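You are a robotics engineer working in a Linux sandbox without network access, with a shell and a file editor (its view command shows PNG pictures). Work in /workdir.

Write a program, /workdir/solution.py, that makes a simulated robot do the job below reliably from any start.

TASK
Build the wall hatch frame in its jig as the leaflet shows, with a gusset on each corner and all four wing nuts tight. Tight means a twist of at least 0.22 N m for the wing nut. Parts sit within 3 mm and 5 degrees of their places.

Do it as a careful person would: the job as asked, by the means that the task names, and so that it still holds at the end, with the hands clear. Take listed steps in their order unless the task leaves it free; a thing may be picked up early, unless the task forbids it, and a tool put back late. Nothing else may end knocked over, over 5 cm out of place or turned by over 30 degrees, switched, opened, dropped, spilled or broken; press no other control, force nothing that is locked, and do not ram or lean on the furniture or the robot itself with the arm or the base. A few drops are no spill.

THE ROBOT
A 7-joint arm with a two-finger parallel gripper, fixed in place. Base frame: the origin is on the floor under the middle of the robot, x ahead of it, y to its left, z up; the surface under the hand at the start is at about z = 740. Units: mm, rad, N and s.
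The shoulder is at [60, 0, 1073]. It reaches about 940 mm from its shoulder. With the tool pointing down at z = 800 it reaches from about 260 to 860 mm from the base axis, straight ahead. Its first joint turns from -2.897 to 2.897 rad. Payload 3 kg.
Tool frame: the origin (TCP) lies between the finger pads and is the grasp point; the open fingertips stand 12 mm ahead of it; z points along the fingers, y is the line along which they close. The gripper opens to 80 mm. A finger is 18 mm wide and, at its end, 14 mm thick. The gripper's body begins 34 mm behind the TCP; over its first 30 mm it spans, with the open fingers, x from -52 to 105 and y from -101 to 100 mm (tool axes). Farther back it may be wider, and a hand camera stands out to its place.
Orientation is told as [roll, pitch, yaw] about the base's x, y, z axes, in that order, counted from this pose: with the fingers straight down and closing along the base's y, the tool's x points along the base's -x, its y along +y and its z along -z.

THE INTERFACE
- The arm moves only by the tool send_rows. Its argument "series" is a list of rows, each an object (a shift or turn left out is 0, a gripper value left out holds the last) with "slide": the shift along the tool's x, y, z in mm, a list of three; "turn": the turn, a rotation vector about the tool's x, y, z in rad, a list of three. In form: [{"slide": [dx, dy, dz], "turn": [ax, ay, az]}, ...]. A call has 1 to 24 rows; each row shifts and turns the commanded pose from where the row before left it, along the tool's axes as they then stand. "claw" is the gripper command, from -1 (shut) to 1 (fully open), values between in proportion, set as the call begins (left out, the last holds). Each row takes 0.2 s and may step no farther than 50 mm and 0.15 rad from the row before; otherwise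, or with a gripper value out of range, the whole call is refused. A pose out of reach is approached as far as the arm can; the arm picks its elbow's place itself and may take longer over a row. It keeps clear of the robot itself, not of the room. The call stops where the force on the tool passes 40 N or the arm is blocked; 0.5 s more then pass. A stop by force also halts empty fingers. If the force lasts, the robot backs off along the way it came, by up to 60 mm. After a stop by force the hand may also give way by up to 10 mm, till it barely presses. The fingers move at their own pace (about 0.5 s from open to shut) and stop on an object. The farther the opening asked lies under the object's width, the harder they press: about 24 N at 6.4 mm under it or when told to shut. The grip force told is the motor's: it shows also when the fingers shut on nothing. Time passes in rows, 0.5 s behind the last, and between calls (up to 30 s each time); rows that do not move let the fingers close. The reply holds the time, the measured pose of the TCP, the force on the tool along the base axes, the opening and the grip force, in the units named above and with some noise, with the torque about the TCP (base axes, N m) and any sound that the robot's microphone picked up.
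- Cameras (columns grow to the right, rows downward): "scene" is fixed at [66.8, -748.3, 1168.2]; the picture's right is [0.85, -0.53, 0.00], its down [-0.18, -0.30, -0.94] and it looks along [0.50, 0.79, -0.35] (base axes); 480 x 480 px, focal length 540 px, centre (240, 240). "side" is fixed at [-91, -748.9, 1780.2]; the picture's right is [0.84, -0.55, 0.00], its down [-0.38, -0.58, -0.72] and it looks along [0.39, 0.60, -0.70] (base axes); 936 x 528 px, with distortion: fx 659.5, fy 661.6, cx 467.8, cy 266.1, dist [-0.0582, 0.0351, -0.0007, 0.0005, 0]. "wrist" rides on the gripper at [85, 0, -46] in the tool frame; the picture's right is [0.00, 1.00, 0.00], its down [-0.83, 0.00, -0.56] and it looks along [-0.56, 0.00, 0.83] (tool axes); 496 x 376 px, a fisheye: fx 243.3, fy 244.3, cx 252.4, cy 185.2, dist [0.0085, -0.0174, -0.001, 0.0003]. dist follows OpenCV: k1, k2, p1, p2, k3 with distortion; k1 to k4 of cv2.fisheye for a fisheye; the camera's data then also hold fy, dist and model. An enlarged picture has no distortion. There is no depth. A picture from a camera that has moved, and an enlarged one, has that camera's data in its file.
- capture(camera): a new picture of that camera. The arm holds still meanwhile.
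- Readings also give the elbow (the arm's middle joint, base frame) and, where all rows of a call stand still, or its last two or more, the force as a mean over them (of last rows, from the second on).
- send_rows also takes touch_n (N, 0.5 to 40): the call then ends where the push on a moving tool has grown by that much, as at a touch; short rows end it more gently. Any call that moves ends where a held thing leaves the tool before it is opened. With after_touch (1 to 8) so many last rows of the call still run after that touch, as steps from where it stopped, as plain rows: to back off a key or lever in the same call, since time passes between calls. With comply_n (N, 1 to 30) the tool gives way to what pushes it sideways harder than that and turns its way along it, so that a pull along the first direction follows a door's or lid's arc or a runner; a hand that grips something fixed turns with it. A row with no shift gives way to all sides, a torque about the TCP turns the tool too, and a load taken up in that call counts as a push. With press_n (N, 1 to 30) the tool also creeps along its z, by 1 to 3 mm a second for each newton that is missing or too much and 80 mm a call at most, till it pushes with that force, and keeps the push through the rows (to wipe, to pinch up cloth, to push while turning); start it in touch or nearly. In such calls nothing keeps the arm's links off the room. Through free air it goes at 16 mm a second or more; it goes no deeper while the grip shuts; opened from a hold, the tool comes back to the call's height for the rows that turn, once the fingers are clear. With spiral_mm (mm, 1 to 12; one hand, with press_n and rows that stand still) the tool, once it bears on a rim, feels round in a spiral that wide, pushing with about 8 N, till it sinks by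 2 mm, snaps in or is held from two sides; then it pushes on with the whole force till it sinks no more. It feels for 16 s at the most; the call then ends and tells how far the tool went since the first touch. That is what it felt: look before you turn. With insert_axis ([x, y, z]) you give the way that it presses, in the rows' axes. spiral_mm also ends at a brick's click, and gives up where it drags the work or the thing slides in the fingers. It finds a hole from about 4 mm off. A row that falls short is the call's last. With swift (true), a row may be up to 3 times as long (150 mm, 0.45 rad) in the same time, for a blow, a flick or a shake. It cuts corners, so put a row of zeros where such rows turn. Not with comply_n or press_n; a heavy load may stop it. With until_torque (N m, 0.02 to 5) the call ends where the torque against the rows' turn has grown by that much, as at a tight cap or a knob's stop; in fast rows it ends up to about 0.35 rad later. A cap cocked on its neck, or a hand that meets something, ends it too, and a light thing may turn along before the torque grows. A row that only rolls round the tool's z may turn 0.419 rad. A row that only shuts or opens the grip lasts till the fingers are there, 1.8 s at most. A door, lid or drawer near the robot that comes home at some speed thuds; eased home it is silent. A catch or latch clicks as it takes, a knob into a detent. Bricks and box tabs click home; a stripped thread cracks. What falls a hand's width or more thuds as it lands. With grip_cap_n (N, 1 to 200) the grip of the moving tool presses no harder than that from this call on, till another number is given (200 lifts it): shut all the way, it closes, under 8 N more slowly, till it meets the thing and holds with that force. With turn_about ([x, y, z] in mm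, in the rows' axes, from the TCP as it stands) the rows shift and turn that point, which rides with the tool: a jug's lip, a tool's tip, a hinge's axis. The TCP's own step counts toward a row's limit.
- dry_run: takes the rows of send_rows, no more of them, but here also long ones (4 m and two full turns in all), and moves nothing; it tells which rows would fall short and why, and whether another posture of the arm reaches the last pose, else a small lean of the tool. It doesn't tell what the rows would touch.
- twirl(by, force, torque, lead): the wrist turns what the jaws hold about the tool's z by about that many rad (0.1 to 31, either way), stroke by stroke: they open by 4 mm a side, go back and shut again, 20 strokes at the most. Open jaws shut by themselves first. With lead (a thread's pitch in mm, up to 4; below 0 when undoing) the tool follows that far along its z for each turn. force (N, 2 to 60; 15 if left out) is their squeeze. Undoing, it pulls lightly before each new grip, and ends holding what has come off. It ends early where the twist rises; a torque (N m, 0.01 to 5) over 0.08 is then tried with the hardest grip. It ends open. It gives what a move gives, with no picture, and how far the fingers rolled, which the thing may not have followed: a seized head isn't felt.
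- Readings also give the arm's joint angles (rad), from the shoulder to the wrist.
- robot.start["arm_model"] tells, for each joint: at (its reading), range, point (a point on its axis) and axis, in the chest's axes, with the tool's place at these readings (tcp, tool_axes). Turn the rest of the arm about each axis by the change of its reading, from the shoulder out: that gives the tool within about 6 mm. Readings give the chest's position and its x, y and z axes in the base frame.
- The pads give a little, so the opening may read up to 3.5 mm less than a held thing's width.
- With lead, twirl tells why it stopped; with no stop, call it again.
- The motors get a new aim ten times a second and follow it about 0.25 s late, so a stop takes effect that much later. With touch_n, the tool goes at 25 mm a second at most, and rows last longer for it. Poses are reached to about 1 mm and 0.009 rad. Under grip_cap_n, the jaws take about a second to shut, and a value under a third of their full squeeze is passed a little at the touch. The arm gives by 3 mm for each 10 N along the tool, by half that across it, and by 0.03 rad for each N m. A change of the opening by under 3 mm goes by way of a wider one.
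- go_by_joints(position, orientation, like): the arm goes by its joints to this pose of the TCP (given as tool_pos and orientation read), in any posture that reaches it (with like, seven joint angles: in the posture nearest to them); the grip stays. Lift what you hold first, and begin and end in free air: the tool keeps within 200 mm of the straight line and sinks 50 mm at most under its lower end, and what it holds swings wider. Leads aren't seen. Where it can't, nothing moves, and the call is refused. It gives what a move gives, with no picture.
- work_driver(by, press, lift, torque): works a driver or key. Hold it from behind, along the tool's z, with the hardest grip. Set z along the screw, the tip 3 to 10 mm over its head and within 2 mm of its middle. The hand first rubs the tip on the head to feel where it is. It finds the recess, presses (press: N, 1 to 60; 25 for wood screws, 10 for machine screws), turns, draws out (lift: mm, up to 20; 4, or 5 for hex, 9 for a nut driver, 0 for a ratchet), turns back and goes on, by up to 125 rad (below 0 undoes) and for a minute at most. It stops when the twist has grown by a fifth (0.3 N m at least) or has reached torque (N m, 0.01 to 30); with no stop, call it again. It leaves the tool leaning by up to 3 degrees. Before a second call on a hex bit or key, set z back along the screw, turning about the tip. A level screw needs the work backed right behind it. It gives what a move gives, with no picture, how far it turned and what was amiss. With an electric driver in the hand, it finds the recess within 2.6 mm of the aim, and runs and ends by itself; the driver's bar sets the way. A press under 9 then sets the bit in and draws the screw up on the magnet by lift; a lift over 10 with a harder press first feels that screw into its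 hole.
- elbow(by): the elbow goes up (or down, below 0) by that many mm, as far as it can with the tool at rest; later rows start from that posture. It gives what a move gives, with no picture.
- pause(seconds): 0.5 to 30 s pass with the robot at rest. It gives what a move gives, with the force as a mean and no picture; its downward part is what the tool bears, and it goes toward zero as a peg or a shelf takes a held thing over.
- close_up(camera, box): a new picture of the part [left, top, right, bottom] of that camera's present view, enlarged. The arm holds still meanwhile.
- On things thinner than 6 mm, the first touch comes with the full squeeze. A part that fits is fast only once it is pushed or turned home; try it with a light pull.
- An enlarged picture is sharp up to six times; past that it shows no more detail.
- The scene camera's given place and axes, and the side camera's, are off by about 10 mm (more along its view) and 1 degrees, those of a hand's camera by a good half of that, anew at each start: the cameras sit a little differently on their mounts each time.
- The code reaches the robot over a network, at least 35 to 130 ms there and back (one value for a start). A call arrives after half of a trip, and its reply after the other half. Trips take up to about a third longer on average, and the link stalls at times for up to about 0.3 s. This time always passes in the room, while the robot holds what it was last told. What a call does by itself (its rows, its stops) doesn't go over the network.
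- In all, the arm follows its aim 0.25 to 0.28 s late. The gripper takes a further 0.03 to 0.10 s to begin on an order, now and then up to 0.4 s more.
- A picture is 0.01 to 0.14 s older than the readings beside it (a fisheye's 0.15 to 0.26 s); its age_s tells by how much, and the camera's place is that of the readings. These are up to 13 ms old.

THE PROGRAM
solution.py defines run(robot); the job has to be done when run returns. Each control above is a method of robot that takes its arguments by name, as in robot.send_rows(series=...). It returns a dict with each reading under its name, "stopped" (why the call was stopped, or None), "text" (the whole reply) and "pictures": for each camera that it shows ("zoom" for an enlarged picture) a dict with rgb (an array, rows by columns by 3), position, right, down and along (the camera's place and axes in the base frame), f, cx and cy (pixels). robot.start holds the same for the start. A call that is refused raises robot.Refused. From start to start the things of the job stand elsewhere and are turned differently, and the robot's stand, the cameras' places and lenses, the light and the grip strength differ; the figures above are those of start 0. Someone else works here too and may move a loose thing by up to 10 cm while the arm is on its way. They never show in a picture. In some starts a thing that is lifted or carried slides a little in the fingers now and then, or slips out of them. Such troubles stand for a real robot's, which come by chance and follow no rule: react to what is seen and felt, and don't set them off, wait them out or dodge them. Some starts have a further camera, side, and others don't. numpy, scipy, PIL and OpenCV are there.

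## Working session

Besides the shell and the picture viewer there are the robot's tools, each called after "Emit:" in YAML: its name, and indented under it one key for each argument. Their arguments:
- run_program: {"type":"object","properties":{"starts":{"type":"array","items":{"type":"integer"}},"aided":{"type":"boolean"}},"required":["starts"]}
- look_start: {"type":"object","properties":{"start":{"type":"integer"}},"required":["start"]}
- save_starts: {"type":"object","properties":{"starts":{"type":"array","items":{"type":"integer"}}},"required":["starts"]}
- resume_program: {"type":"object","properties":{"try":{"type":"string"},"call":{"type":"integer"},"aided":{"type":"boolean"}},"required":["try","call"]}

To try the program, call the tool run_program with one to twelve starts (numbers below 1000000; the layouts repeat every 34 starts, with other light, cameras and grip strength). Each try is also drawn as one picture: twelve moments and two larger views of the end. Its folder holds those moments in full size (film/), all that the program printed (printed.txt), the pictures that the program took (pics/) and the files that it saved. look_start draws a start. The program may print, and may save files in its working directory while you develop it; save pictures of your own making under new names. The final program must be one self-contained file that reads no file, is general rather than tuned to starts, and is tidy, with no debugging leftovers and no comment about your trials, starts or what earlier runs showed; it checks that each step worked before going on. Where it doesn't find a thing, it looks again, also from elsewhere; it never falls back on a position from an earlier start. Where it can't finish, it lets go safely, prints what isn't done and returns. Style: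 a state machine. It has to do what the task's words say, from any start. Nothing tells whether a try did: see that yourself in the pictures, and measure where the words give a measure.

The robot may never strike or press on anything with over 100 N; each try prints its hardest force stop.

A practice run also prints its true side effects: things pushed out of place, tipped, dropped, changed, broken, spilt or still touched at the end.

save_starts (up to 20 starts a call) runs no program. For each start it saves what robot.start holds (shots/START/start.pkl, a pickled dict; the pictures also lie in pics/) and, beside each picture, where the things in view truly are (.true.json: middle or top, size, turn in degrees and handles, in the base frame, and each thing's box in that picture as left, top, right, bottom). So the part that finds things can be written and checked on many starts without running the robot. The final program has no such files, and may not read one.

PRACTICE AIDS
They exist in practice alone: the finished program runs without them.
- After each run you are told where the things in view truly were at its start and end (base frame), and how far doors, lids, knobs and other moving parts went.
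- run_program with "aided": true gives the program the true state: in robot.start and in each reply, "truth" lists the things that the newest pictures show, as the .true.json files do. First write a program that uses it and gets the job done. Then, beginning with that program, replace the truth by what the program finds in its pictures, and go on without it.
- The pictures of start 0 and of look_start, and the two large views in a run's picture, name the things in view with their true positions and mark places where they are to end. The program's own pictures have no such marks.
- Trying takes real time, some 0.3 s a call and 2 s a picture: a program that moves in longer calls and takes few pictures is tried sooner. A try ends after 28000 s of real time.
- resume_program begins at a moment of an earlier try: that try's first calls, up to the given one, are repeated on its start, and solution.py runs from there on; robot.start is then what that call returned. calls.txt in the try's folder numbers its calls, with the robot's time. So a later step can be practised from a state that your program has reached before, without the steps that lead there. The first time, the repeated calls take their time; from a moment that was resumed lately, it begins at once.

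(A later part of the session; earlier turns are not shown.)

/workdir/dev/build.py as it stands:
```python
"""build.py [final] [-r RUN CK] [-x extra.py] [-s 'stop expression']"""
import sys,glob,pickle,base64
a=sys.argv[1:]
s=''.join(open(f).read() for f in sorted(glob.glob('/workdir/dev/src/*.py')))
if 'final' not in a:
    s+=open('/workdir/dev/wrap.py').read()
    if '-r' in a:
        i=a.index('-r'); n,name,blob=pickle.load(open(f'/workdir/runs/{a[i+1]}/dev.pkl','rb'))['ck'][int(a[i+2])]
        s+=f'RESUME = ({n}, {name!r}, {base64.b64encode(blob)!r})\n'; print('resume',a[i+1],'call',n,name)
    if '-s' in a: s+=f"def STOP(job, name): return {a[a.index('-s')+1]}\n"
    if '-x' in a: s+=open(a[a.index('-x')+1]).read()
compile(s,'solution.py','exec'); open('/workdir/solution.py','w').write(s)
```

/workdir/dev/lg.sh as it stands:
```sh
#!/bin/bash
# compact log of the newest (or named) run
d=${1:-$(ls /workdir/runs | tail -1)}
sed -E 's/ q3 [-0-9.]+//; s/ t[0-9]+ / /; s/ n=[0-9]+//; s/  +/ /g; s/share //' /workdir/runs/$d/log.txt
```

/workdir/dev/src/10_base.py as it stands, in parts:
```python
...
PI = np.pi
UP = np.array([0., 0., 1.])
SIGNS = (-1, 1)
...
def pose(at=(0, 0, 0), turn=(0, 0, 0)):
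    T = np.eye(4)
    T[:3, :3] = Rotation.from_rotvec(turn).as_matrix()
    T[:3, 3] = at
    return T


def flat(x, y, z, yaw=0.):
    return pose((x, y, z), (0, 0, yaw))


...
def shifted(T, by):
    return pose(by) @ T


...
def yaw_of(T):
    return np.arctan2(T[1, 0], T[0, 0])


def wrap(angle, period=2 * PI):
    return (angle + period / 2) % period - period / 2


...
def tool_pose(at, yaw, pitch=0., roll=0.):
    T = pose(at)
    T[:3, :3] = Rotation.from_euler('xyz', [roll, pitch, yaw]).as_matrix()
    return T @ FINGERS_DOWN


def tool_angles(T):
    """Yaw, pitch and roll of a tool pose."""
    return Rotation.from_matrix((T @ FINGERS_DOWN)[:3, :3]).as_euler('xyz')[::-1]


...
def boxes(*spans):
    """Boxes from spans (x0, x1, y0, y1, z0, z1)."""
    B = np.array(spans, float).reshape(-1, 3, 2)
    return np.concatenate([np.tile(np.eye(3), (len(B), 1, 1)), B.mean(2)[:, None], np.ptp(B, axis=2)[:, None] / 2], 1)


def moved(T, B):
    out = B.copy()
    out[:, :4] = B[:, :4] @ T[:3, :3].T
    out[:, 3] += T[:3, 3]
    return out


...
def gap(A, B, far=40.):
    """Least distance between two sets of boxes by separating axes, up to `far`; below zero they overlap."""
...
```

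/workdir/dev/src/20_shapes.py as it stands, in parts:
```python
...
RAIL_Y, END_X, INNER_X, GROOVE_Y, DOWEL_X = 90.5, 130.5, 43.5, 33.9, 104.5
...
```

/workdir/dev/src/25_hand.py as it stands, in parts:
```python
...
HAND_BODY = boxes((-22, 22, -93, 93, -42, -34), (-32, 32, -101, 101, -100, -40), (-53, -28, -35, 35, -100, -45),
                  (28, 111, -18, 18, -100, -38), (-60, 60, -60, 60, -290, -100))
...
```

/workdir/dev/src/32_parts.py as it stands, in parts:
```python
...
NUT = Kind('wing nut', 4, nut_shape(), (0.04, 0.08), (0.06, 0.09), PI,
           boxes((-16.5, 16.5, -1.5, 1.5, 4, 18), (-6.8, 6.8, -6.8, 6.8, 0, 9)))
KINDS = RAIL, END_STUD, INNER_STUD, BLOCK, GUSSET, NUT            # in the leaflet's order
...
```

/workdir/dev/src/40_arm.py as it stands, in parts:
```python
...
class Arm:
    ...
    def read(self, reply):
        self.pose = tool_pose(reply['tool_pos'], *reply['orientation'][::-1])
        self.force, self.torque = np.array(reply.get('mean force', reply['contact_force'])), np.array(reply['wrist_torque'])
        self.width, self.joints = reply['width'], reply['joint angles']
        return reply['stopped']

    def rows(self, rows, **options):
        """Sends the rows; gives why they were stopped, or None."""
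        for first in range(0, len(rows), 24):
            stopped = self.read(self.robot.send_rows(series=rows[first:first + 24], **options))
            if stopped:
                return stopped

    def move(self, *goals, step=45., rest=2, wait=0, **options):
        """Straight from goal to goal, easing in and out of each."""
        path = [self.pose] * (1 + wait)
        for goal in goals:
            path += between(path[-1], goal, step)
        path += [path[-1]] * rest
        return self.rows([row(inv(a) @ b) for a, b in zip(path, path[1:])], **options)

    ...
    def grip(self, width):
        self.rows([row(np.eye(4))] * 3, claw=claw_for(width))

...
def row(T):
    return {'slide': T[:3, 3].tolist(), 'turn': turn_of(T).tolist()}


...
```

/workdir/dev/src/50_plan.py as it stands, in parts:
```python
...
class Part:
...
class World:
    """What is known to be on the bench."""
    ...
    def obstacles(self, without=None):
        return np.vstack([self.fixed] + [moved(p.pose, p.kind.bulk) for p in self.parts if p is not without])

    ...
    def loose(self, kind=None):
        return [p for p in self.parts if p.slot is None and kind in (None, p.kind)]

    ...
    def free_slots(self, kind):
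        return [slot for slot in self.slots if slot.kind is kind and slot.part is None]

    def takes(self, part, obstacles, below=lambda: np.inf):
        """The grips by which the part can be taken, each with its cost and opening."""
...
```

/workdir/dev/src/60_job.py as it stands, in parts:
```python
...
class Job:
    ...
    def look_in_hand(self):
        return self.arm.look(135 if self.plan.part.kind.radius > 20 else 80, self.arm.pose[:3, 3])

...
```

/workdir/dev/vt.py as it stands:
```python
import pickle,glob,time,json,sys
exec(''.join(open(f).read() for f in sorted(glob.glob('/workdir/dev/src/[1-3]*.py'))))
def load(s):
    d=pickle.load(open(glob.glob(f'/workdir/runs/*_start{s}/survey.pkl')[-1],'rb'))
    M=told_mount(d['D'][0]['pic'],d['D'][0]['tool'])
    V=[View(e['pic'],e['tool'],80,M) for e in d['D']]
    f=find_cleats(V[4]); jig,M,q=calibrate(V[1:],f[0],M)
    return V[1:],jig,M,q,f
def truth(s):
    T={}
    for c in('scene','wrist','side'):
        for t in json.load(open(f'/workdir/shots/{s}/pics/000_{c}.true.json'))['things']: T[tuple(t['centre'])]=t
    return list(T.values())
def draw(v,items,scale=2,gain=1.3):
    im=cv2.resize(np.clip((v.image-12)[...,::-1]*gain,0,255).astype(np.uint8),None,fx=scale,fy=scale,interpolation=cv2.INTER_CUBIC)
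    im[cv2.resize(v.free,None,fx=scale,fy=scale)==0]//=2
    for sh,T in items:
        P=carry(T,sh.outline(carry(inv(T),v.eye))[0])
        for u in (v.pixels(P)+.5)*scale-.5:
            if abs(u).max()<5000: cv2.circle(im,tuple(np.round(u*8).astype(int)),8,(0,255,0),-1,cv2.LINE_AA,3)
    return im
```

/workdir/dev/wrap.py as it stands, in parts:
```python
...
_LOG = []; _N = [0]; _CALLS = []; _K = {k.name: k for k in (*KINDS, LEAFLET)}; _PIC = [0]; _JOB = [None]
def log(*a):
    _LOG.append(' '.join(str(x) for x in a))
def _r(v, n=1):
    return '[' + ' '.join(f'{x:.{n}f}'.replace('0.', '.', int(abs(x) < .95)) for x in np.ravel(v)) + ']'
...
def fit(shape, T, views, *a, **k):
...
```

View /workdir/start0/pics/000_side.png

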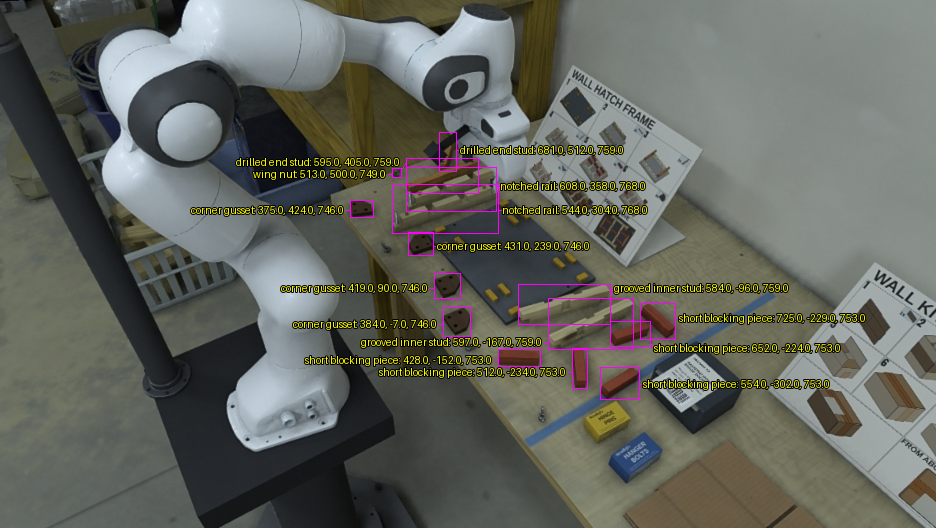

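```bash
cd /workdir/dev; cat x1.py; ./lg.sh 019_start1 | cut -c1-330; python3 - <<'E'
import pickle
d=pickle.load(open('/workdir/runs/019_start1/dev.pkl','rb'))
for n,name,kw,r in d['calls']:
    if name=='twirl': print(n,kw,r['text'],'\n',list(r))
E
ls /workdir/runs/019_start1; cat /workdir/runs/019_start1/printed.txt | tail -30; python3 sm.py 016
```

```text
def TEST(job):
    arm, plan = job.arm, job.plan
    kind = plan.part.kind; seat = job.world.seat(kind, plan.goal); home = seat @ inv(job.held)
    log('home', _rel(home))
    arm.settle(shifted(home, UP * 10), 0.5, 8)
    arm.lower(home[2, 3] - 2, step=2, touch_n=2.5); job.look_in_hand()
    arm.rows([row(np.eye(4))] * 4, press_n=3)
    for k in range(2):
        arm.rows([row(pose(turn=(0, 0, .3)))] * 4, press_n=3)
    job.look_in_hand()
    arm.rows([row(pose((0, 0, -.7)))] * 3, touch_n=3)
    arm.read(arm.robot.twirl(by=6.3, lead=1.0, force=15)); job.look_in_hand()
    arm.read(arm.robot.twirl(by=20, lead=1.0, force=15, torque=0.3)); job.look_in_hand()
home [-131.0 90.5 64.3]
 314 [-129.9 90.5 74.6] o[.002 -.002 2.353] F[-.1 .2 -.3] M[.00 .00 -.01] w13.1 
 315 [-130.8 90.9 74.5] o[.000 .007 2.362] F[-.0 -.3 -.2] M[.00 .02 .00] w13.1 
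 316 touch_n=2.5 [-130.7 91.5 71.4] o[.000 .007 2.362] F[.0 -.4 -.6] M[-.02 -.01 -.01] w13.1 row 4: TOUCH 
 318 press_n=3 [-131.1 91.4 71.4] o[.000 .007 2.362] F[.5 -.1 2.4] M[-.02 -.02 -.02] w13.1 
 319 press_n=3 [-131.3 90.8 70.0] o[-.005 -.002 1.157] F[-1.1 .1 3.2] M[-.05 .04 -.01] w13.1 
 320 press_n=3 [-131.4 90.8 69.7] o[-.000 -.001 -.042] F[-1.0 2.5 2.5] M[.02 -.03 -.01] w13.1 
 322 touch_n=3 [-131.3 90.1 70.2] o[-.000 -.000 -.040] F[-1.4 2.0 -.2] M[.05 .01 .02] w13.1 
 323 twirl by=6.3 lead=1.0 force=15 [-130.7 90.0 69.2] o[.001 .003 -.059] F[-.2 .2 .1] M[.01 .01 .00] w42.7 {'fingers rolled': 6.301, 'strokes': 3}
 325 twirl by=20 lead=1.0 force=15 torque=0.3 [-129.9 89.7 66.7] o[.011 .003 -.235] F[-.0 .3 .1] M[-.02 -.01 .00] w41.5 {'fingers rolled': 15.882, 'strokes': 6}
323 {'by': 6.3, 'lead': 1.0, 'force': 15} time: 546.3
tool_pos: [349.7, 597.8, 821.2]
orientation: [0.001, 0.003, -0.845]
contact_force: [-0.5, 0.5, 0.0]
mean force: [-0.2, 0.18, 0.1]
wrist_torque: [0.01, 0.01, 0.0]
width: 42.7
finger_force: 0.0
joint angles: [1.333, 0.7, -0.236, 1.747, 0.232, 0.719, 1.82]
elbow: [140.7, 252.3, 1263.5]
chest position: [0.0, 0.1, 1073.1]
chest axes: [[1.0, 0.0, 0.0], [0.0, 1.0, 0.0], [0.0, 0.0, 1.0]]
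fingers rolled: 6.301
strokes: 3 
 ['stopped', 'text', 'time', 'tool_pos', 'orientation', 'contact_force', 'mean force', 'wrist_torque', 'width', 'finger_force', 'joint angles', 'elbow', 'chest position', 'chest axes', 'fingers rolled', 'strokes']
325 {'by': 20, 'lead': 1.0, 'force': 15, 'torque': 0.3} time: 615.6
tool_pos: [350.1, 597.1, 818.7]
orientation: [0.011, 0.003, -1.021]
contact_force: [-0.1, 0.2, 0.1]
mean force: [-0.02, 0.27, 0.08]
wrist_torque: [-0.02, -0.01, 0.0]
width: 41.5
finger_force: 0.1
joint angles: [1.244, 0.689, -0.136, 1.758, 0.131, 0.693, 2.059]
elbow: [155.0, 248.7, 1264.8]
chest position: [0.0, 0.1, 1073.1]
chest axes: [[1.0, 0.0, 0.0], [0.0, 1.0, 0.0], [0.0, 0.0, 1.0]]
fingers rolled: 15.882
strokes: 6 
 ['stopped', 'text', 'time', 'tool_pos', 'orientation', 'contact_force', 'mean force', 'wrist_torque', 'width', 'finger_force', 'joint angles', 'elbow', 'chest position', 'chest axes', 'fingers rolled', 'strokes']
calls.txt
dev.pkl
film
film.png
log.txt
pics
printed.txt
solution.py
calls 326 real 263
016_start0
 3@28 rail (-209,-36)>(0,90) c0.1 gbaepr
 11@52 rail (-263,28)>(0,-90) c1.0 gbaepr
 19@68 end s (-310,15)>(-130,0) c0.6 gbaeea[rai v95 0.32 0.0,-0.0,-0.0]epr[end v106 0.82 1.0,-3.3,0.6 r-0.08]
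 30@106 end s (-417,101)>(130,0) c5.8 gba[end v115 0.81 0.8,0.0,0.0][end v115 0.79 1.4,0.0,-0.1]eepr[end v126 0.82 1.0,0.9,-0.7 r0.04]
 39@126 inner (262,17)>(-44,0) c0.8 gbaeea[rai v152 0.32 -0.0,-0.3,-0.0]ea[rai v159 0.57 0.1,0.1,0.0]epr
 52@168 inner (191,4)>(44,0) c0.9 gba[inn v178 0.28 0.3,0.0,-0.0]eepr[inn v193 0.20 -0.1,-1.6,-1.6 r0.09][inn v193 0.16 2.6,0.2,-0.0]
 61@193 block (329,-69)>(0,0) c0.0 gba[inn v203 0.02 0.0,-0.0,0.0]epr[blo v209 0.94 1.1,1.9,-6.3 r-0.14][blo v209 0.59 0.7,1.5,-0.0]
 69@209 block (319,72)>(-87,34) c1.1 g[blo v219 0.80 1.1,0.0,0.0]baeaeaeaepr[blo v257 0.89 2.2,-0.6,-0.8][blo v257 0.94 -1.5,-0.7,0.0]
 83@257 block (324,145)>(87,34) c0.0 gba[inn v269 0.21 0.0,0.0,-0.0]ea[inn v276 0.22 0.0,0.0,-0.0]epr[blo v285 0.62 -8.2,9.1,1.3 r0.25][blo v285 0.52 -2.1,3.5,-0.0 r0.10]
 93@285 block (247,-152)>(-87,-34) c1.3 gbaepr[blo v304 0.95 0.8,0.5,-0.2 r-0.04]
 101@304 block (397,-26)>(87,-34) c5.4 
016_start1
 3@28 rail (-195,-14)>(0,-90) c1.0 gbaepr
 11@44 rail (-246,-17)>(-0,90) c0.8 gbaepr
 19@63 end s (-309,32)>(-130,0) c0.0 gba[rai v73 0.00 0.0,0.0,0.0]eepr
 28@88 end s (-370,80)>(130,0) c1.9 gba[rai v98 0.00 -0.0,0.0,0.0]eepr
 37@107 inner (193,55)>(-44,0) c0.9 gbaeeaepr
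 48@132 inner (262,251)>(44,0) c2.6 g[inn v140 0.91 -0.8,0.0,-0.0]baeepr
 57@154 block (316,-144)>(0,0) c0.0 gbaepr
 65@170 block (295,38)>(-87,34) c0.0 gbaepr[blo v185 0.96 0.7,0.8,-0.2 r-0.04]
 73@185 block (234,-139)>(87,34) c0.7 gbaepr[blo v200 0.93 -1.6,-0.0,-0.0]
 81@200 block (140,-201)>(-87,-34) c2.6 gbaeaeaepr
 94@231 gusse (-227,-211)>(-115,75) c1.0 gbaeepr
 103@249 gusse (-127,-185)>(115,75) c1.8 gbaeepr
 112@268 gusse (50,-179)>(-115,-75) c2.4 gbaeepr
 121@286 gusse (-28,-147)>(115,-75) c2.6 gbaeepr
 130@304 wing  (373,-161)>(-130,90) c1.5 gba[rai v313 0.00 0.0,-0.0,0.0]e
016_start2
 3@28 rail (-257,-39)>(0,90) c2.5 gbaepr
 11@45 rail (-215,-30)>(0,-90) c0.0 gbaepr
 19@60 end s (-324,11)>(-130,0) c0.6 g[end v68 0.85 1.2,-0.0,0.0]ba[rai v71 0.00 -0.0,0.0,0.0]eepr
 28@80 end s (-382,43)>(130,0) c5.0 gba[rai v90 0.00 0.0,0.0,0.0]eepr[end v106 0.88 -0.2,-4.9,1.5 r-0.15]
 37@106 inner (257,15)>(-44,0) c1.9 gba[rai v117 0.00 -0.0,-0.0,0.0]eepr
 46@137 inner (213,-63)>(44,0) c1.0 gba[rai v147 0.00 -0.0,0.0,0.0]eepr
 55@156 block (332,-166)>(0,0) c0.0 gbaepr[blo v175 0.94 2.7,-0.6,-0.9]
 63@175 block (298,-5)>(-87,34) c0.0 g[blo v183 0.83 1.0,-0.0,0.0]baea[blo v193 0.78 -2.3,-0.0,0.9]eaeaeaea[blo v220 0.81 1.3,-0.0,-0.0][blo v220 0.88 3.1,-0.0,-1.7 r-0.02]eaepr
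 83@235 block (361,-65)>(87,34) c0.7 g[blo v243 0.73 1.1,-0.0,0.0]baeaeaeaeaepr[blo v273 0.87 2.6,-0.3,-0.7]
 101@273 gusse (136,-166)>(-115,75) c1.0 gbaeepr
 110@296 gusse (-131,-192)>(-115,-75) c1.0 g[gus v303 0.91 0.0,1.0,0.0]baeepr
 119@315 gusse (-40,-200)>(115,-75) c1.6 gbaeeaepr
 130@339 gusse (33,-195)>(115,75) c2.3 g[gus v347 0.95 0.0,0.8,0.0]baeepr
 139@363 wing  (303,-95)>(-130,90) c1.5 gba[rai v373 0.00 -0.0,-0.0,0.0]e
016_start3
 3@28 rail (-192,-20)>(0,90) c0.0 gbaepr
 11@47 rail (-252,-51)>(0,-90) c1.2 gbaeaepr
 21@76 end s (-298,36)>(-130,0) c0.0 gba[rai v86 0.00 0.0,0.0,-0.0]eea[rai v102 0.52 0.1,0.1,0.0][rai v102 0.00 0.0,0.0,-0.0]ea[rai v110 0.55 0.1,0.1,0.0][rai v110 0.00 0.0,0.0,-0.0]epr
 34@116 end s (-372,94)>(130,0) c2.8 g[end v124 0.62 1.2,-0.0,-0.0]baeepr
 43@138 inner (257,15)>(-44,0) c0.8 gba[inn v148 0.62 -0.9,0.0,0.0][inn v148 0.62 -1.4,0.0,-0.1]eea[rai v159 0.47 -0.0,0.1,0.0]ea[rai v165 0.40 -0.0,0.1,0.0]eaeaeaepr
 62@191 inner (132,145)>(44,0) c2.8 gba[rai v201 0.00 0.0,-0.0,0.0]eepr
 71@214 block (327,-123)>(0,0) c0.0 gbaepr[blo v230 0.96 0.5,-1.5,-0.6 r-0.04][blo v230 0.94 -1.6,-1.2,0.0]
 79@230 block (269,-178)>(-87,34) c0.6 gbaeaepr
 89@253 block (262,218)>(87,34) c1.6 gbaepr[blo v270 0.95 1.4,-1.3,-0.1 r-0.03]
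 97@270 block (187,-23)>(-87,-34) c3.2 gba[blo v281 0.72 -1.1,0.0,-0.0][blo v281 0.87 -3.4,0.0,-1.8]epr[blo v290 0.53 5.2,1.1,6.1 r-0.46][blo v290 0.40 -1.5,-0.2,0.0 r-0.04]
 106@290 gusse (-190,-207)>(-115,75) c2.2 gbaeepr
 115@310 gusse (168,-150)>(-115,-75) c2.4 gbaeaeaeepr
 128@338 gusse (25,-200)>(115,-75) c2.4 gbaeeaepr
 139@364 gusse (-110,-186)>(115,75) c3.0 gba[rai v373 0.00 -0.0,0.0,0.0]eepr
 148@384 wing  (327,12)>(-130,90) c1.5 g
```

```bash
cd /workdir/dev; python3 - <<'E'
s=open('build.py').read()
s=s.replace("n,name,blob=pickle.load(open(f'/workdir/runs/{a[i+1]}/dev.pkl','rb'))['ck'][int(a[i+2])]","d=pickle.load(open(f'/workdir/runs/{a[i+1]}/dev.pkl','rb'))\n        n,name,blob=d['ck'][int(a[i+2])] if a[i+2].isdigit() else (d['calls'][-1][0],a[i+2],d['last'])")
open('build.py','w').write(s)
E
cat > x1.py <<'E'
def TEST(job):
    arm, plan = job.arm, job.plan
    for k in range(3):
        r = arm.robot.twirl(by=31, lead=1.0, force=15, torque=0.3); stop = arm.read(r); log(r['text'][-200:]); job.look_in_hand()
        if stop: break
    arm.grip(0); job.look_in_hand()
    for k in range(8):
        arm.rows([row(pose(turn=(0, 0, .03)))] * 2 + [row(np.eye(4))] * 2)
        if abs(arm.torque[2]) > .4: break
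    job.look_in_hand()
    arm.grip(42); arm.move(shifted(arm.pose, 40 * UP)); job.look_in_hand()
E
python3 build.py -r 019_start1 choose -x x1.py; tail -3 /workdir/runs/019_start1/calls.txt
```

```text
resume 019_start1 call 326 choose
324 546.4 s close_up
325 615.6 s twirl
326 615.7 s close_up
```

Emit:
resume_program:
  try: "019_start1"
  call: 326

```text
start 1: the program ran to its end; ended at 710 s after 16 calls; force stops 0; side effects: none; picture: runs/020_start1/film.png
truly, at the start (base frame, mm): notched rail middle [230.0, 570.0, 768.0], turned 42.0 degrees; drilled end stud middle [182.0, 683.0, 759.0], turned 45.0 degrees; grooved inner stud middle [741.0, 434.0, 759.0], turned 53.0 degrees; notched rail middle [192.0, 604.0, 768.0], turned 49.0 degrees; drilled end stud middle [174.0, 760.0, 759.0], turned -142.0 degrees; grooved inner stud middle [554.0, 345.0, 759.0], turned 54.0 degrees; short blocking piece middle [500.0, 116.0, 753.0], turned -117.0 degrees; short blocking piece middle [335.0, 201.0, 753.0], turned 132.0 degrees; short blocking piece middle [614.0, 260.0, 753.0], turned -147.0 degrees; short blocking piece middle [445.0, 179.0, 753.0], turned -18.0 degrees; short blocking piece middle [682.0, 224.0, 753.0], turned -160.0 degrees; corner gusset middle [254.0, 357.0, 746.0], turned 33.0 degrees; corner gusset middle [69.0, 453.0, 746.0], turned -110.0 degrees; corner gusset middle [286.0, 280.0, 746.0], turned -41.0 degrees; corner gusset middle [158.0, 401.0, 746.0], turned 145.0 degrees; wing nut middle [16.0, 575.0, 749.0], turned 37.0 degrees
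truly, at the end (base frame, mm): notched rail middle [314.0, 378.0, 780.0], turned 135.0 degrees; drilled end stud middle [286.0, 535.0, 771.0], turned -135.0 degrees; grooved inner stud middle [409.0, 411.0, 771.0], turned 45.0 degrees; notched rail middle [443.0, 506.0, 781.0], turned 135.0 degrees; drilled end stud middle [471.0, 349.0, 771.0], turned 45.0 degrees; grooved inner stud middle [347.0, 472.0, 771.0], turned -135.0 degrees; short blocking piece middle [378.0, 442.0, 777.0], turned -45.0 degrees; short blocking piece middle [293.0, 479.0, 777.0], turned 135.0 degrees; short blocking piece middle [340.0, 528.0, 777.0], turned -46.0 degrees; short blocking piece middle [463.0, 404.0, 777.0], turned -45.0 degrees; short blocking piece middle [682.0, 224.0, 753.0], turned -160.0 degrees; corner gusset middle [405.0, 307.0, 796.0], turned 45.0 degrees; corner gusset middle [350.0, 576.0, 796.0], turned -135.0 degrees; corner gusset middle [244.0, 471.0, 796.0], turned -45.0 degrees; corner gusset middle [513.0, 413.0, 796.0], turned 135.0 degrees; wing nut middle [16.0, 575.0, 749.0], turned 37.0 degrees
calls 342 real 189
```

```bash
cd /workdir/dev; ./lg.sh | cut -c1-400; python3 rv.py 020_start1 $(python3 -c "
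import pickle;print(*[v['n'] for v in pickle.load(open('/workdir/runs/020_start1/dev.pkl','rb'))['views']])")
```

```text
 327 twirl by=31 lead=1.0 force=15 torque=0.3 [-130.1 90.6 64.9] o[-.007 -.012 1.850] F[-.0 .0 -.1] M[-.02 -.02 .08] w41.8 the twist at the wrist rose to the torque asked for {'fingers rolled': 14.172, 'strokes': 7}
259.6]
chest position: [0.0, 0.1, 1073.1]
chest axes: [[1.0, 0.0, 0.0], [0.0, 1.0, 0.0], [0.0, 0.0, 1.0]]
fingers rolled: 14.172
strokes: 7
stopped: the twist at the wrist rose to the torque asked for
 329 claw=-1.0 [-130.1 90.6 64.9] o[-.007 -.012 1.852] F[-.0 .2 -.1] M[-.03 -.05 .04] w12.3 
 331 [-130.1 90.6 64.9] o[-.007 -.012 1.796] F[-.2 .0 -.3] M[-.05 -.01 .10] w12.7 
 332 [-130.1 90.6 64.9] o[-.007 -.012 1.734] F[-.0 .4 .2] M[-.04 .02 .11] w12.7 
 333 [-130.1 90.5 64.9] o[-.007 -.012 1.673] F[.1 -.2 -.1] M[-.03 .06 .08] w12.8 
 334 [-130.1 90.5 64.9] o[-.007 -.012 1.615] F[-.3 -.1 .1] M[.01 -.01 .10] w13.0 
 335 [-130.2 90.4 64.9] o[-.007 -.012 1.554] F[-.2 -.1 -.4] M[.03 .00 .02] w13.0 
 336 [-130.2 90.4 64.9] o[-.003 -.014 1.489] F[.5 .0 .1] M[.01 -.01 .05] w13.0 
 337 [-130.2 90.4 64.9] o[-.004 -.016 1.435] F[-.4 .3 -.0] M[.01 .00 .03] w12.9 
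 338 [-130.3 90.4 64.9] o[-.004 -.014 1.374] F[-.0 .4 .3] M[-.01 .00 .01] w12.9 
 340 claw=0.05 [-130.3 90.4 64.9] o[-.004 -.014 1.374] F[-.1 .1 .1] M[.02 .00 .01] w41.8 
 341 [-128.9 89.6 104.5] o[-.004 -.016 1.374] F[.1 -.0 .8] M[-.01 .01 -.01] w41.8 
```

View /workdir/dev/m.png

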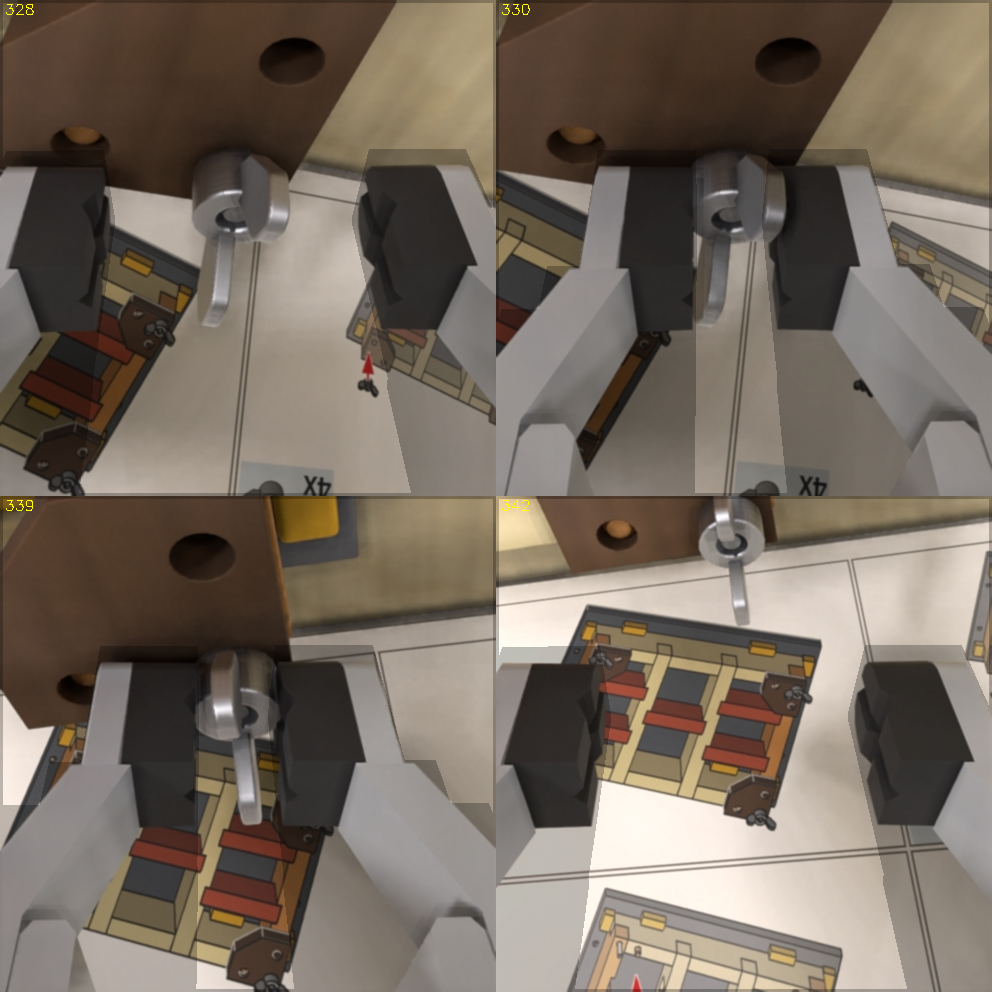

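```bash
cd /workdir/dev; cat > x1.py <<'E'
def TEST(job):
    arm, plan = job.arm, job.plan
    part = plan.part
    def nut():
        v = job.look_in_hand()
        c = [fit(NUT.shape, job.jig @ flat(-130.5, 90.5, 50, y), [v], boxes(), np.array([1, 1, 2, 1e-5, 1e-5, .3]), reaches=(2, 1.2, .8)) for y in np.arange(0, PI, .4)]
        del _LOG[-len(c):]
        T, s = max(c, key=lambda c: c[1]); l = inv(job.jig) @ T
        log('nut', _r(l[:3, 3], 2), f'{wrap(yaw_of(l), PI):.3f} {s:.2f}', 'ff', _CALLS[-2][3].get('finger_force'))
    arm.move(shifted(arm.pose, -40 * UP)); nut()
    arm.grip(0); nut()
    for k in range(22):
        arm.rows([row(pose(turn=(0, 0, .04)))] * 2 + [row(np.eye(4))] * 3)
        if k % 2: nut()
    arm.grip(42); nut()
E
python3 build.py -r 020_start1 choose -x x1.py; python3 - <<'E'
import pickle
d=pickle.load(open('/workdir/runs/020_start1/dev.pkl','rb'))
print([(n,r.get('finger_force')) for n,name,kw,r in d['calls']])
E
```

```text
resume 020_start1 call 342 choose
[(327, 0.2), (328, None), (329, 20.8), (330, None), (331, 20.9), (332, 20.9), (333, 21.0), (334, 20.9), (335, 20.9), (336, 21.3), (337, 21.6), (338, 21.2), (339, None), (340, 0.1), (341, 0.1), (342, None)]
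```

Emit:
resume_program:
  try: "020_start1"
  call: 342

```text
start 1: the program ran to its end; ended at 752 s after 39 calls; force stops 0; side effects: none; picture: runs/021_start1/film.png
truly, at the start (base frame, mm): notched rail middle [230.0, 570.0, 768.0], turned 42.0 degrees; drilled end stud middle [182.0, 683.0, 759.0], turned 45.0 degrees; grooved inner stud middle [741.0, 434.0, 759.0], turned 53.0 degrees; notched rail middle [192.0, 604.0, 768.0], turned 49.0 degrees; drilled end stud middle [174.0, 760.0, 759.0], turned -142.0 degrees; grooved inner stud middle [554.0, 345.0, 759.0], turned 54.0 degrees; short blocking piece middle [500.0, 116.0, 753.0], turned -117.0 degrees; short blocking piece middle [335.0, 201.0, 753.0], turned 132.0 degrees; short blocking piece middle [614.0, 260.0, 753.0], turned -147.0 degrees; short blocking piece middle [445.0, 179.0, 753.0], turned -18.0 degrees; short blocking piece middle [682.0, 224.0, 753.0], turned -160.0 degrees; corner gusset middle [254.0, 357.0, 746.0], turned 33.0 degrees; corner gusset middle [69.0, 453.0, 746.0], turned -110.0 degrees; corner gusset middle [286.0, 280.0, 746.0], turned -41.0 degrees; corner gusset middle [158.0, 401.0, 746.0], turned 145.0 degrees; wing nut middle [16.0, 575.0, 749.0], turned 37.0 degrees
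truly, at the end (base frame, mm): notched rail middle [314.0, 378.0, 780.0], turned 135.0 degrees; drilled end stud middle [286.0, 535.0, 771.0], turned -135.0 degrees; grooved inner stud middle [409.0, 411.0, 771.0], turned 45.0 degrees; notched rail middle [443.0, 506.0, 781.0], turned 135.0 degrees; drilled end stud middle [471.0, 349.0, 771.0], turned 45.0 degrees; grooved inner stud middle [348.0, 472.0, 771.0], turned -135.0 degrees; short blocking piece middle [379.0, 442.0, 777.0], turned -45.0 degrees; short blocking piece middle [293.0, 479.0, 777.0], turned 135.0 degrees; short blocking piece middle [341.0, 527.0, 777.0], turned -45.0 degrees; short blocking piece middle [463.0, 404.0, 777.0], turned -45.0 degrees; short blocking piece middle [682.0, 224.0, 753.0], turned -160.0 degrees; corner gusset middle [406.0, 307.0, 796.0], turned 45.0 degrees; corner gusset middle [350.0, 576.0, 796.0], turned -135.0 degrees; corner gusset middle [244.0, 471.0, 796.0], turned -46.0 degrees; corner gusset middle [513.0, 413.0, 796.0], turned 135.0 degrees; wing nut middle [16.0, 575.0, 749.0], turned 37.0 degrees
calls 381 real 134
```

```bash
cd /workdir/dev; ./lg.sh | cut -c1-200
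```

```text
 343 [-128.8 90.7 64.3] o[-.004 -.014 1.374] F[.1 .4 -.7] M[.00 .00 -.01] w41.9 
nut [-130.29 90.28 49.33] 1.541 0.81 ff 0.1
 345 claw=-1.0 [-130.1 90.7 64.3] o[-.002 -.014 1.374] F[-1.3 1.7 .0] M[.00 .00 .02] w12.6 
nut [-130.27 90.36 49.26] 1.557 0.82 ff 20.9
 347 [-130.3 90.7 64.2] o[-.002 -.014 1.290] F[-2.1 .7 -.1] M[-.01 .04 .00] w12.4 
 348 [-130.2 90.9 64.3] o[-.002 -.014 1.212] F[-.3 .5 .2] M[-.02 -.01 -.01] w12.3 
nut [-130.32 90.32 49.44] 1.553 0.83 ff 20.5
 350 [-130.3 90.8 64.3] o[.007 -.018 1.134] F[.6 .0 -.0] M[-.01 .01 .10] w12.3 
 351 [-130.2 90.9 64.3] o[.005 -.017 1.056] F[-.5 .3 .1] M[.02 -.01 .15] w12.4 
nut [-130.37 90.28 49.31] 1.534 0.82 ff 21.1
 353 [-130.2 90.9 64.3] o[.005 -.012 0.975] F[.8 -.0 .4] M[.07 -.05 .23] w12.6 
 354 [-130.2 90.9 64.4] o[.004 -.014 .896] F[-.7 .4 -.1] M[-.11 .04 .27] w12.7 
nut [-130.47 90.35 49.41] -0.074 0.64 ff 21.0
 356 [-130.3 90.9 64.3] o[.004 -.014 .819] F[.7 -.2 .6] M[.10 -.15 .29] w12.7 
 357 [-130.3 90.9 64.3] o[.007 -.014 .746] F[-.1 .7 .3] M[-.05 -.02 .34] w12.8 
nut [-130.58 90.39 49.36] 1.257 0.80 ff 20.6
 359 [-130.3 90.9 64.5] o[.005 -.016 .664] F[.5 .1 .1] M[-.01 -.05 .36] w13.0 
 360 [-130.3 90.9 64.3] o[.008 -.016 .587] F[-.6 .0 .0] M[-.02 -.05 .43] w13.1 
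nut [-130.69 90.52 49.35] 1.125 0.83 ff 21.5
 362 [-130.3 90.9 64.3] o[.012 -.011 .508] F[.0 -.1 .1] M[-.02 -.05 .50] w13.5 
 363 [-130.4 91.0 64.3] o[.009 -.014 .430] F[.3 .2 .3] M[.00 -.07 .55] w13.5 
nut [-130.77 90.69 49.30] 0.982 0.79 ff 20.8
 365 [-130.4 91.0 64.3] o[.012 -.012 .351] F[.2 .3 .6] M[-.03 -.05 .57] w13.6 
 366 [-130.4 91.0 64.3] o[.012 -.009 .269] F[.2 .0 .3] M[.00 -.29 .60] w13.9 
nut [-130.77 90.85 49.31] 0.819 0.79 ff 20.5
 368 [-130.4 91.0 64.4] o[.014 -.009 .193] F[.1 .4 -.1] M[-.06 -.12 .69] w13.9 
 369 [-130.6 90.7 64.3] o[.016 -.007 .109] F[-.1 .6 .5] M[-.12 .16 .68] w15.5 
nut [-130.73 90.96 49.29] 0.723 0.76 ff 21.3
 371 [-130.8 90.7 64.3] o[.014 -.009 .036] F[-.7 .1 .3] M[-.04 -.17 .67] w16.1 
 372 [-130.7 90.7 64.5] o[.014 -.007 -.044] F[-.1 -.3 .2] M[-.07 .04 .71] w16.9 
nut [-130.64 91.02 49.49] 0.611 0.80 ff 21.2
 374 [-131.0 90.5 64.8] o[.012 -.003 -.125] F[-1.5 2.7 .2] M[-.05 .11 .80] w18.0 
 375 [-130.8 90.7 64.9] o[.012 -.000 -.209] F[-2.5 2.2 .1] M[-.01 .26 .86] w18.5 
nut [-130.50 91.17 49.84] 0.489 0.84 ff 21.1
 377 [-130.8 90.7 64.8] o[.009 -.000 -.279] F[-.7 1.1 -.1] M[-.04 -.07 .85] w19.0 
 378 [-130.7 90.8 64.7] o[.014 .002 -.362] F[-1.3 1.3 -.1] M[.00 .20 .81] w19.8 
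nut [-130.47 91.17 49.62] 0.375 0.83 ff 20.8
 380 claw=0.05 [-129.8 91.2 64.6] o[.012 -.000 -.390] F[-.2 .1 -.1] M[-.03 -.03 .00] w42.1 
nut [-130.64 91.09 49.26] 0.417 0.77 ff 0.0
```

```bash
cd /workdir/dev; cat a8.py; python3 - <<'E'
import pickle
L=pickle.load(open('layouts.pkl','rb'))
print(type(L),len(L)); 
x=L[0] if not isinstance(L,dict) else list(L.values())[0]
print(x if len(str(x))<1500 else str(x)[:1500])
E
```

```text
from vt import *
exec(open('src/40_arm.py').read()+open('src/50_plan.py').read())
L=pickle.load(open('layouts.pkl','rb'))
for s,d in L.items():
    t=time.time(); W=World(d['jig'],d['leaflet']); W.parts=[Part(KINDS[k],T) for k,T in d['parts']]; txt=f'{s}:'
    for kind in KINDS:
        txt+=' |'
        while W.loose(kind):
            P=[p for p in map(W.plan_fitting,W.loose(kind)) if p]
            if not P:
                part=W.loose(kind)[0]; l=inv(W.bench)@part.pose; slot=W.free_slots(kind)[0]; goal=W.jig@slot.poses[0]
                txt+=f" X({l[0,3]:.0f},{l[1,3]:.0f},{np.degrees(yaw_of(l)):.0f},r{norm(part.pose[:2,3]-[60,0]):.0f},{len(list(W.takes(part,W.obstacles(part))))})"
            else:
                p=min(P,key=lambda p:p.cost); part,slot,goal=p.part,p.slot,p.goal; lean=tool_angles(p.grip.tool)[1]
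                txt+=f' {p.cost:.1f}'+(f'L{lean:.1f}' if abs(lean)>.01 else '')
            part.pose=goal; part.slot=slot; slot.part=part
    print(txt,round(time.time()-t,1),flush=True)
<class 'dict'> 15
{'jig': array([[ 4.30976264e-04,  9.99999907e-01,  4.52363243e-08,
         5.79928838e+02],
       [-9.99999907e-01,  4.30976264e-04, -3.62949144e-07,
         9.49747086e+01],
       [-3.62968606e-07, -4.50798977e-08,  1.00000000e+00,
         7.51996442e+02],
       [ 0.00000000e+00,  0.00000000e+00,  0.00000000e+00,
         1.00000000e+00]]), 'mount': array([[ 1.11654725e-02, -8.23985978e-01, -5.66500168e-01,
         9.43855405e+01],
       [ 9.99931996e-01,  7.29312513e-03,  9.10022734e-03,
        -8.85933723e-03],
       [-3.36690311e-03, -5.66563252e-01,  8.24011374e-01,
        -5.84182235e+01],
       [ 0.00000000e+00,  0.00000000e+00,  0.00000000e+00,
         1.00000000e+00]]), 'white': array([-0.07050705, -0.06939077], dtype=float32), 'leaflet': array([[ 8.37611393e-05,  9.99999996e-01,  8.21905368e-08,
         7.88051542e+02],
       [-9.99999996e-01,  8.37611393e-05, -3.61779248e-07,
         1.37553980e+02],
       [-3.61786131e-07, -8.21602335e-08,  1.00000000e+00,
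         7.39996785e+02],
       [ 0.00000000e+00,  0.00000000e+00,  0.00000000e+00,
         1.00000000e+00]]), 'parts': [(3, array([[ 9.99939925e-01, -1.09611231e-02,  3.23695030e-08,
         5.54264296e+02],
       [ 1.09611231e-02,  9.99939925e-01, -3.58473989e-07,
        -3.02522294e+02],
       [-2.84382809e-08,  3.58807260e-07,  1.00000000e+00,
         7.39996010e+02],
       [ 0.00000000e+00,  0.00000000e+00,  0.00000000e+00,
         1.00000000e+00]])), (3, array([[ 8.21925505e-01,  
```

```bash
cd /workdir/dev; export OMP_NUM_THREADS=1 OPENBLAS_NUM_THREADS=1; cat vt.py | head -30; cat > a8.py <<'E'
from rv import *
L=pickle.load(open('layouts.pkl','rb'))
for s,d in L.items():
    t=time.time(); W=World(d['jig'],d['leaflet']); W.parts=[Part(KINDS[k],T) for k,T in d['parts']]; lf=inv(W.bench)@d['leaflet']
    sweep=min(gap(moved(W.jig@tool_pose((a*END_X,RAIL_Y,64.3),y),HAND_BODY),W.fixed) for a in SIGNS for y in np.arange(0,6.3,.1))
    txt=f'{s}: leaf({lf[0,3]:.0f},{lf[1,3]:.0f},{yaw_of(lf):.2f}) sweep {sweep:.0f} n{len(W.parts)}'
    for kind in KINDS:
        worst=0
        while W.loose(kind):
            P=[p for p in map(W.plan_fitting,W.loose(kind)) if p]
            if not P:
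                part=W.loose(kind)[0]; l=inv(W.bench)@part.pose; slot=W.free_slots(kind)[0]; goal=W.jig@slot.poses[0]
                txt+=f" X{kind.name[:3]}({l[0,3]:.0f},{l[1,3]:.0f},{np.degrees(yaw_of(l)):.0f},r{norm(part.pose[:2,3]-[60,0]):.0f},{len(list(W.takes(part,W.obstacles(part))))})"
            else:
                p=min(P,key=lambda p:p.cost); part,slot,goal=p.part,p.slot,p.goal; lean=tool_angles(p.grip.tool)[1]
                if p.cost>5: txt+=f' {kind.name[:3]}{p.cost:.1f}'+(f'L{lean:.1f}' if abs(lean)>.01 else '')
            part.pose=goal; part.slot=slot; slot.part=part
    print(txt,flush=True)
E
time python3 a8.py
```

```text
import pickle,glob,time,json,sys
exec(''.join(open(f).read() for f in sorted(glob.glob('/workdir/dev/src/[1-3]*.py'))))
def load(s):
    d=pickle.load(open(glob.glob(f'/workdir/runs/*_start{s}/survey.pkl')[-1],'rb'))
    M=told_mount(d['D'][0]['pic'],d['D'][0]['tool'])
    V=[View(e['pic'],e['tool'],80,M) for e in d['D']]
    f=find_cleats(V[4]); jig,M,q=calibrate(V[1:],f[0],M)
    return V[1:],jig,M,q,f
def truth(s):
    T={}
    for c in('scene','wrist','side'):
        for t in json.load(open(f'/workdir/shots/{s}/pics/000_{c}.true.json'))['things']: T[tuple(t['centre'])]=t
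    return list(T.values())
def draw(v,items,scale=2,gain=1.3):
    im=cv2.resize(np.clip((v.image-12)[...,::-1]*gain,0,255).astype(np.uint8),None,fx=scale,fy=scale,interpolation=cv2.INTER_CUBIC)
    im[cv2.resize(v.free,None,fx=scale,fy=scale)==0]//=2
    for sh,T in items:
        P=carry(T,sh.outline(carry(inv(T),v.eye))[0])
        for u in (v.pixels(P)+.5)*scale-.5:
            if abs(u).max()<5000: cv2.circle(im,tuple(np.round(u*8).astype(int)),8,(0,255,0),-1,cv2.LINE_AA,3)
    return im
0: leaf(-42,208,-0.00) sweep 40 n19 end5.8L-0.2 blo5.4L0.5
1: leaf(-97,160,-0.02) sweep 9 n19 Xblo(369,61,65,r661,0) Xwin(124,-131,170,r408,0)
2: leaf(-110,172,0.02) sweep 22 n19 Xblo(197,117,92,r771,0) Xblo(305,199,104,r879,1)
3: leaf(-18,220,0.20) sweep 40 n19 Xblo(372,80,81,r702,0) Xwin(53,-128,173,r410,0)
4: leaf(-77,222,-0.23) sweep 22 n19 inn6.7L-0.2 Xblo(356,-19,113,r747,0) Xblo(392,93,74,r860,0)
5: leaf(107,198,0.01) sweep 40 n19 Xend(-411,77,-136,r831,0) Xblo(417,220,14,r873,0) Xblo(331,58,84,r691,0)
6: leaf(-20,179,-0.07) sweep 20 n19 end5.1L0.7 Xblo(51,-131,1,r403,0) Xgus(-52,-155,-3,r365,0) Xgus(-129,-159,-117,r368,0)
7: leaf(-28,215,-0.10) sweep 40 n19 Xblo(366,213,140,r819,0) Xblo(361,80,55,r697,0) Xgus(72,-175,-151,r365,0) Xwin(468,-34,115,r663,0)
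9: leaf(95,226,0.29) sweep 12 n19 end5.1L0.7 Xblo(425,263,162,r823,0) Xblo(359,47,78,r599,0)
10: leaf(-114,198,-0.04) sweep 37 n19 Xinn(191,230,65,r775,1)
12: leaf(116,187,-0.06) sweep 35 n19 Xend(-386,92,90,r788,5) Xwin(169,-10,116,r534,0)
13: leaf(36,211,0.07) sweep 40 n19 Xblo(390,72,118,r704,0) Xgus(-128,-155,-166,r417,1)
14: leaf(80,206,-0.09) sweep 40 n19 Xblo(103,153,7,r723,0) Xwin(77,-131,155,r439,0)
15: leaf(33,223,-0.12) sweep 40 n19 Xblo(434,-33,21,r712,4) gus5.7L0.2 Xwin(33,145,125,r734,0)
16: leaf(-34,225,0.01) sweep 40 n19 blo7.0L0.5 Xblo(382,108,101,r691,0) Xgus(32,-149,-170,r376,0) Xgus(-56,-162,56,r388,0)
real	0m16.033s
user	0m15.758s
sys	0m0.054s
```

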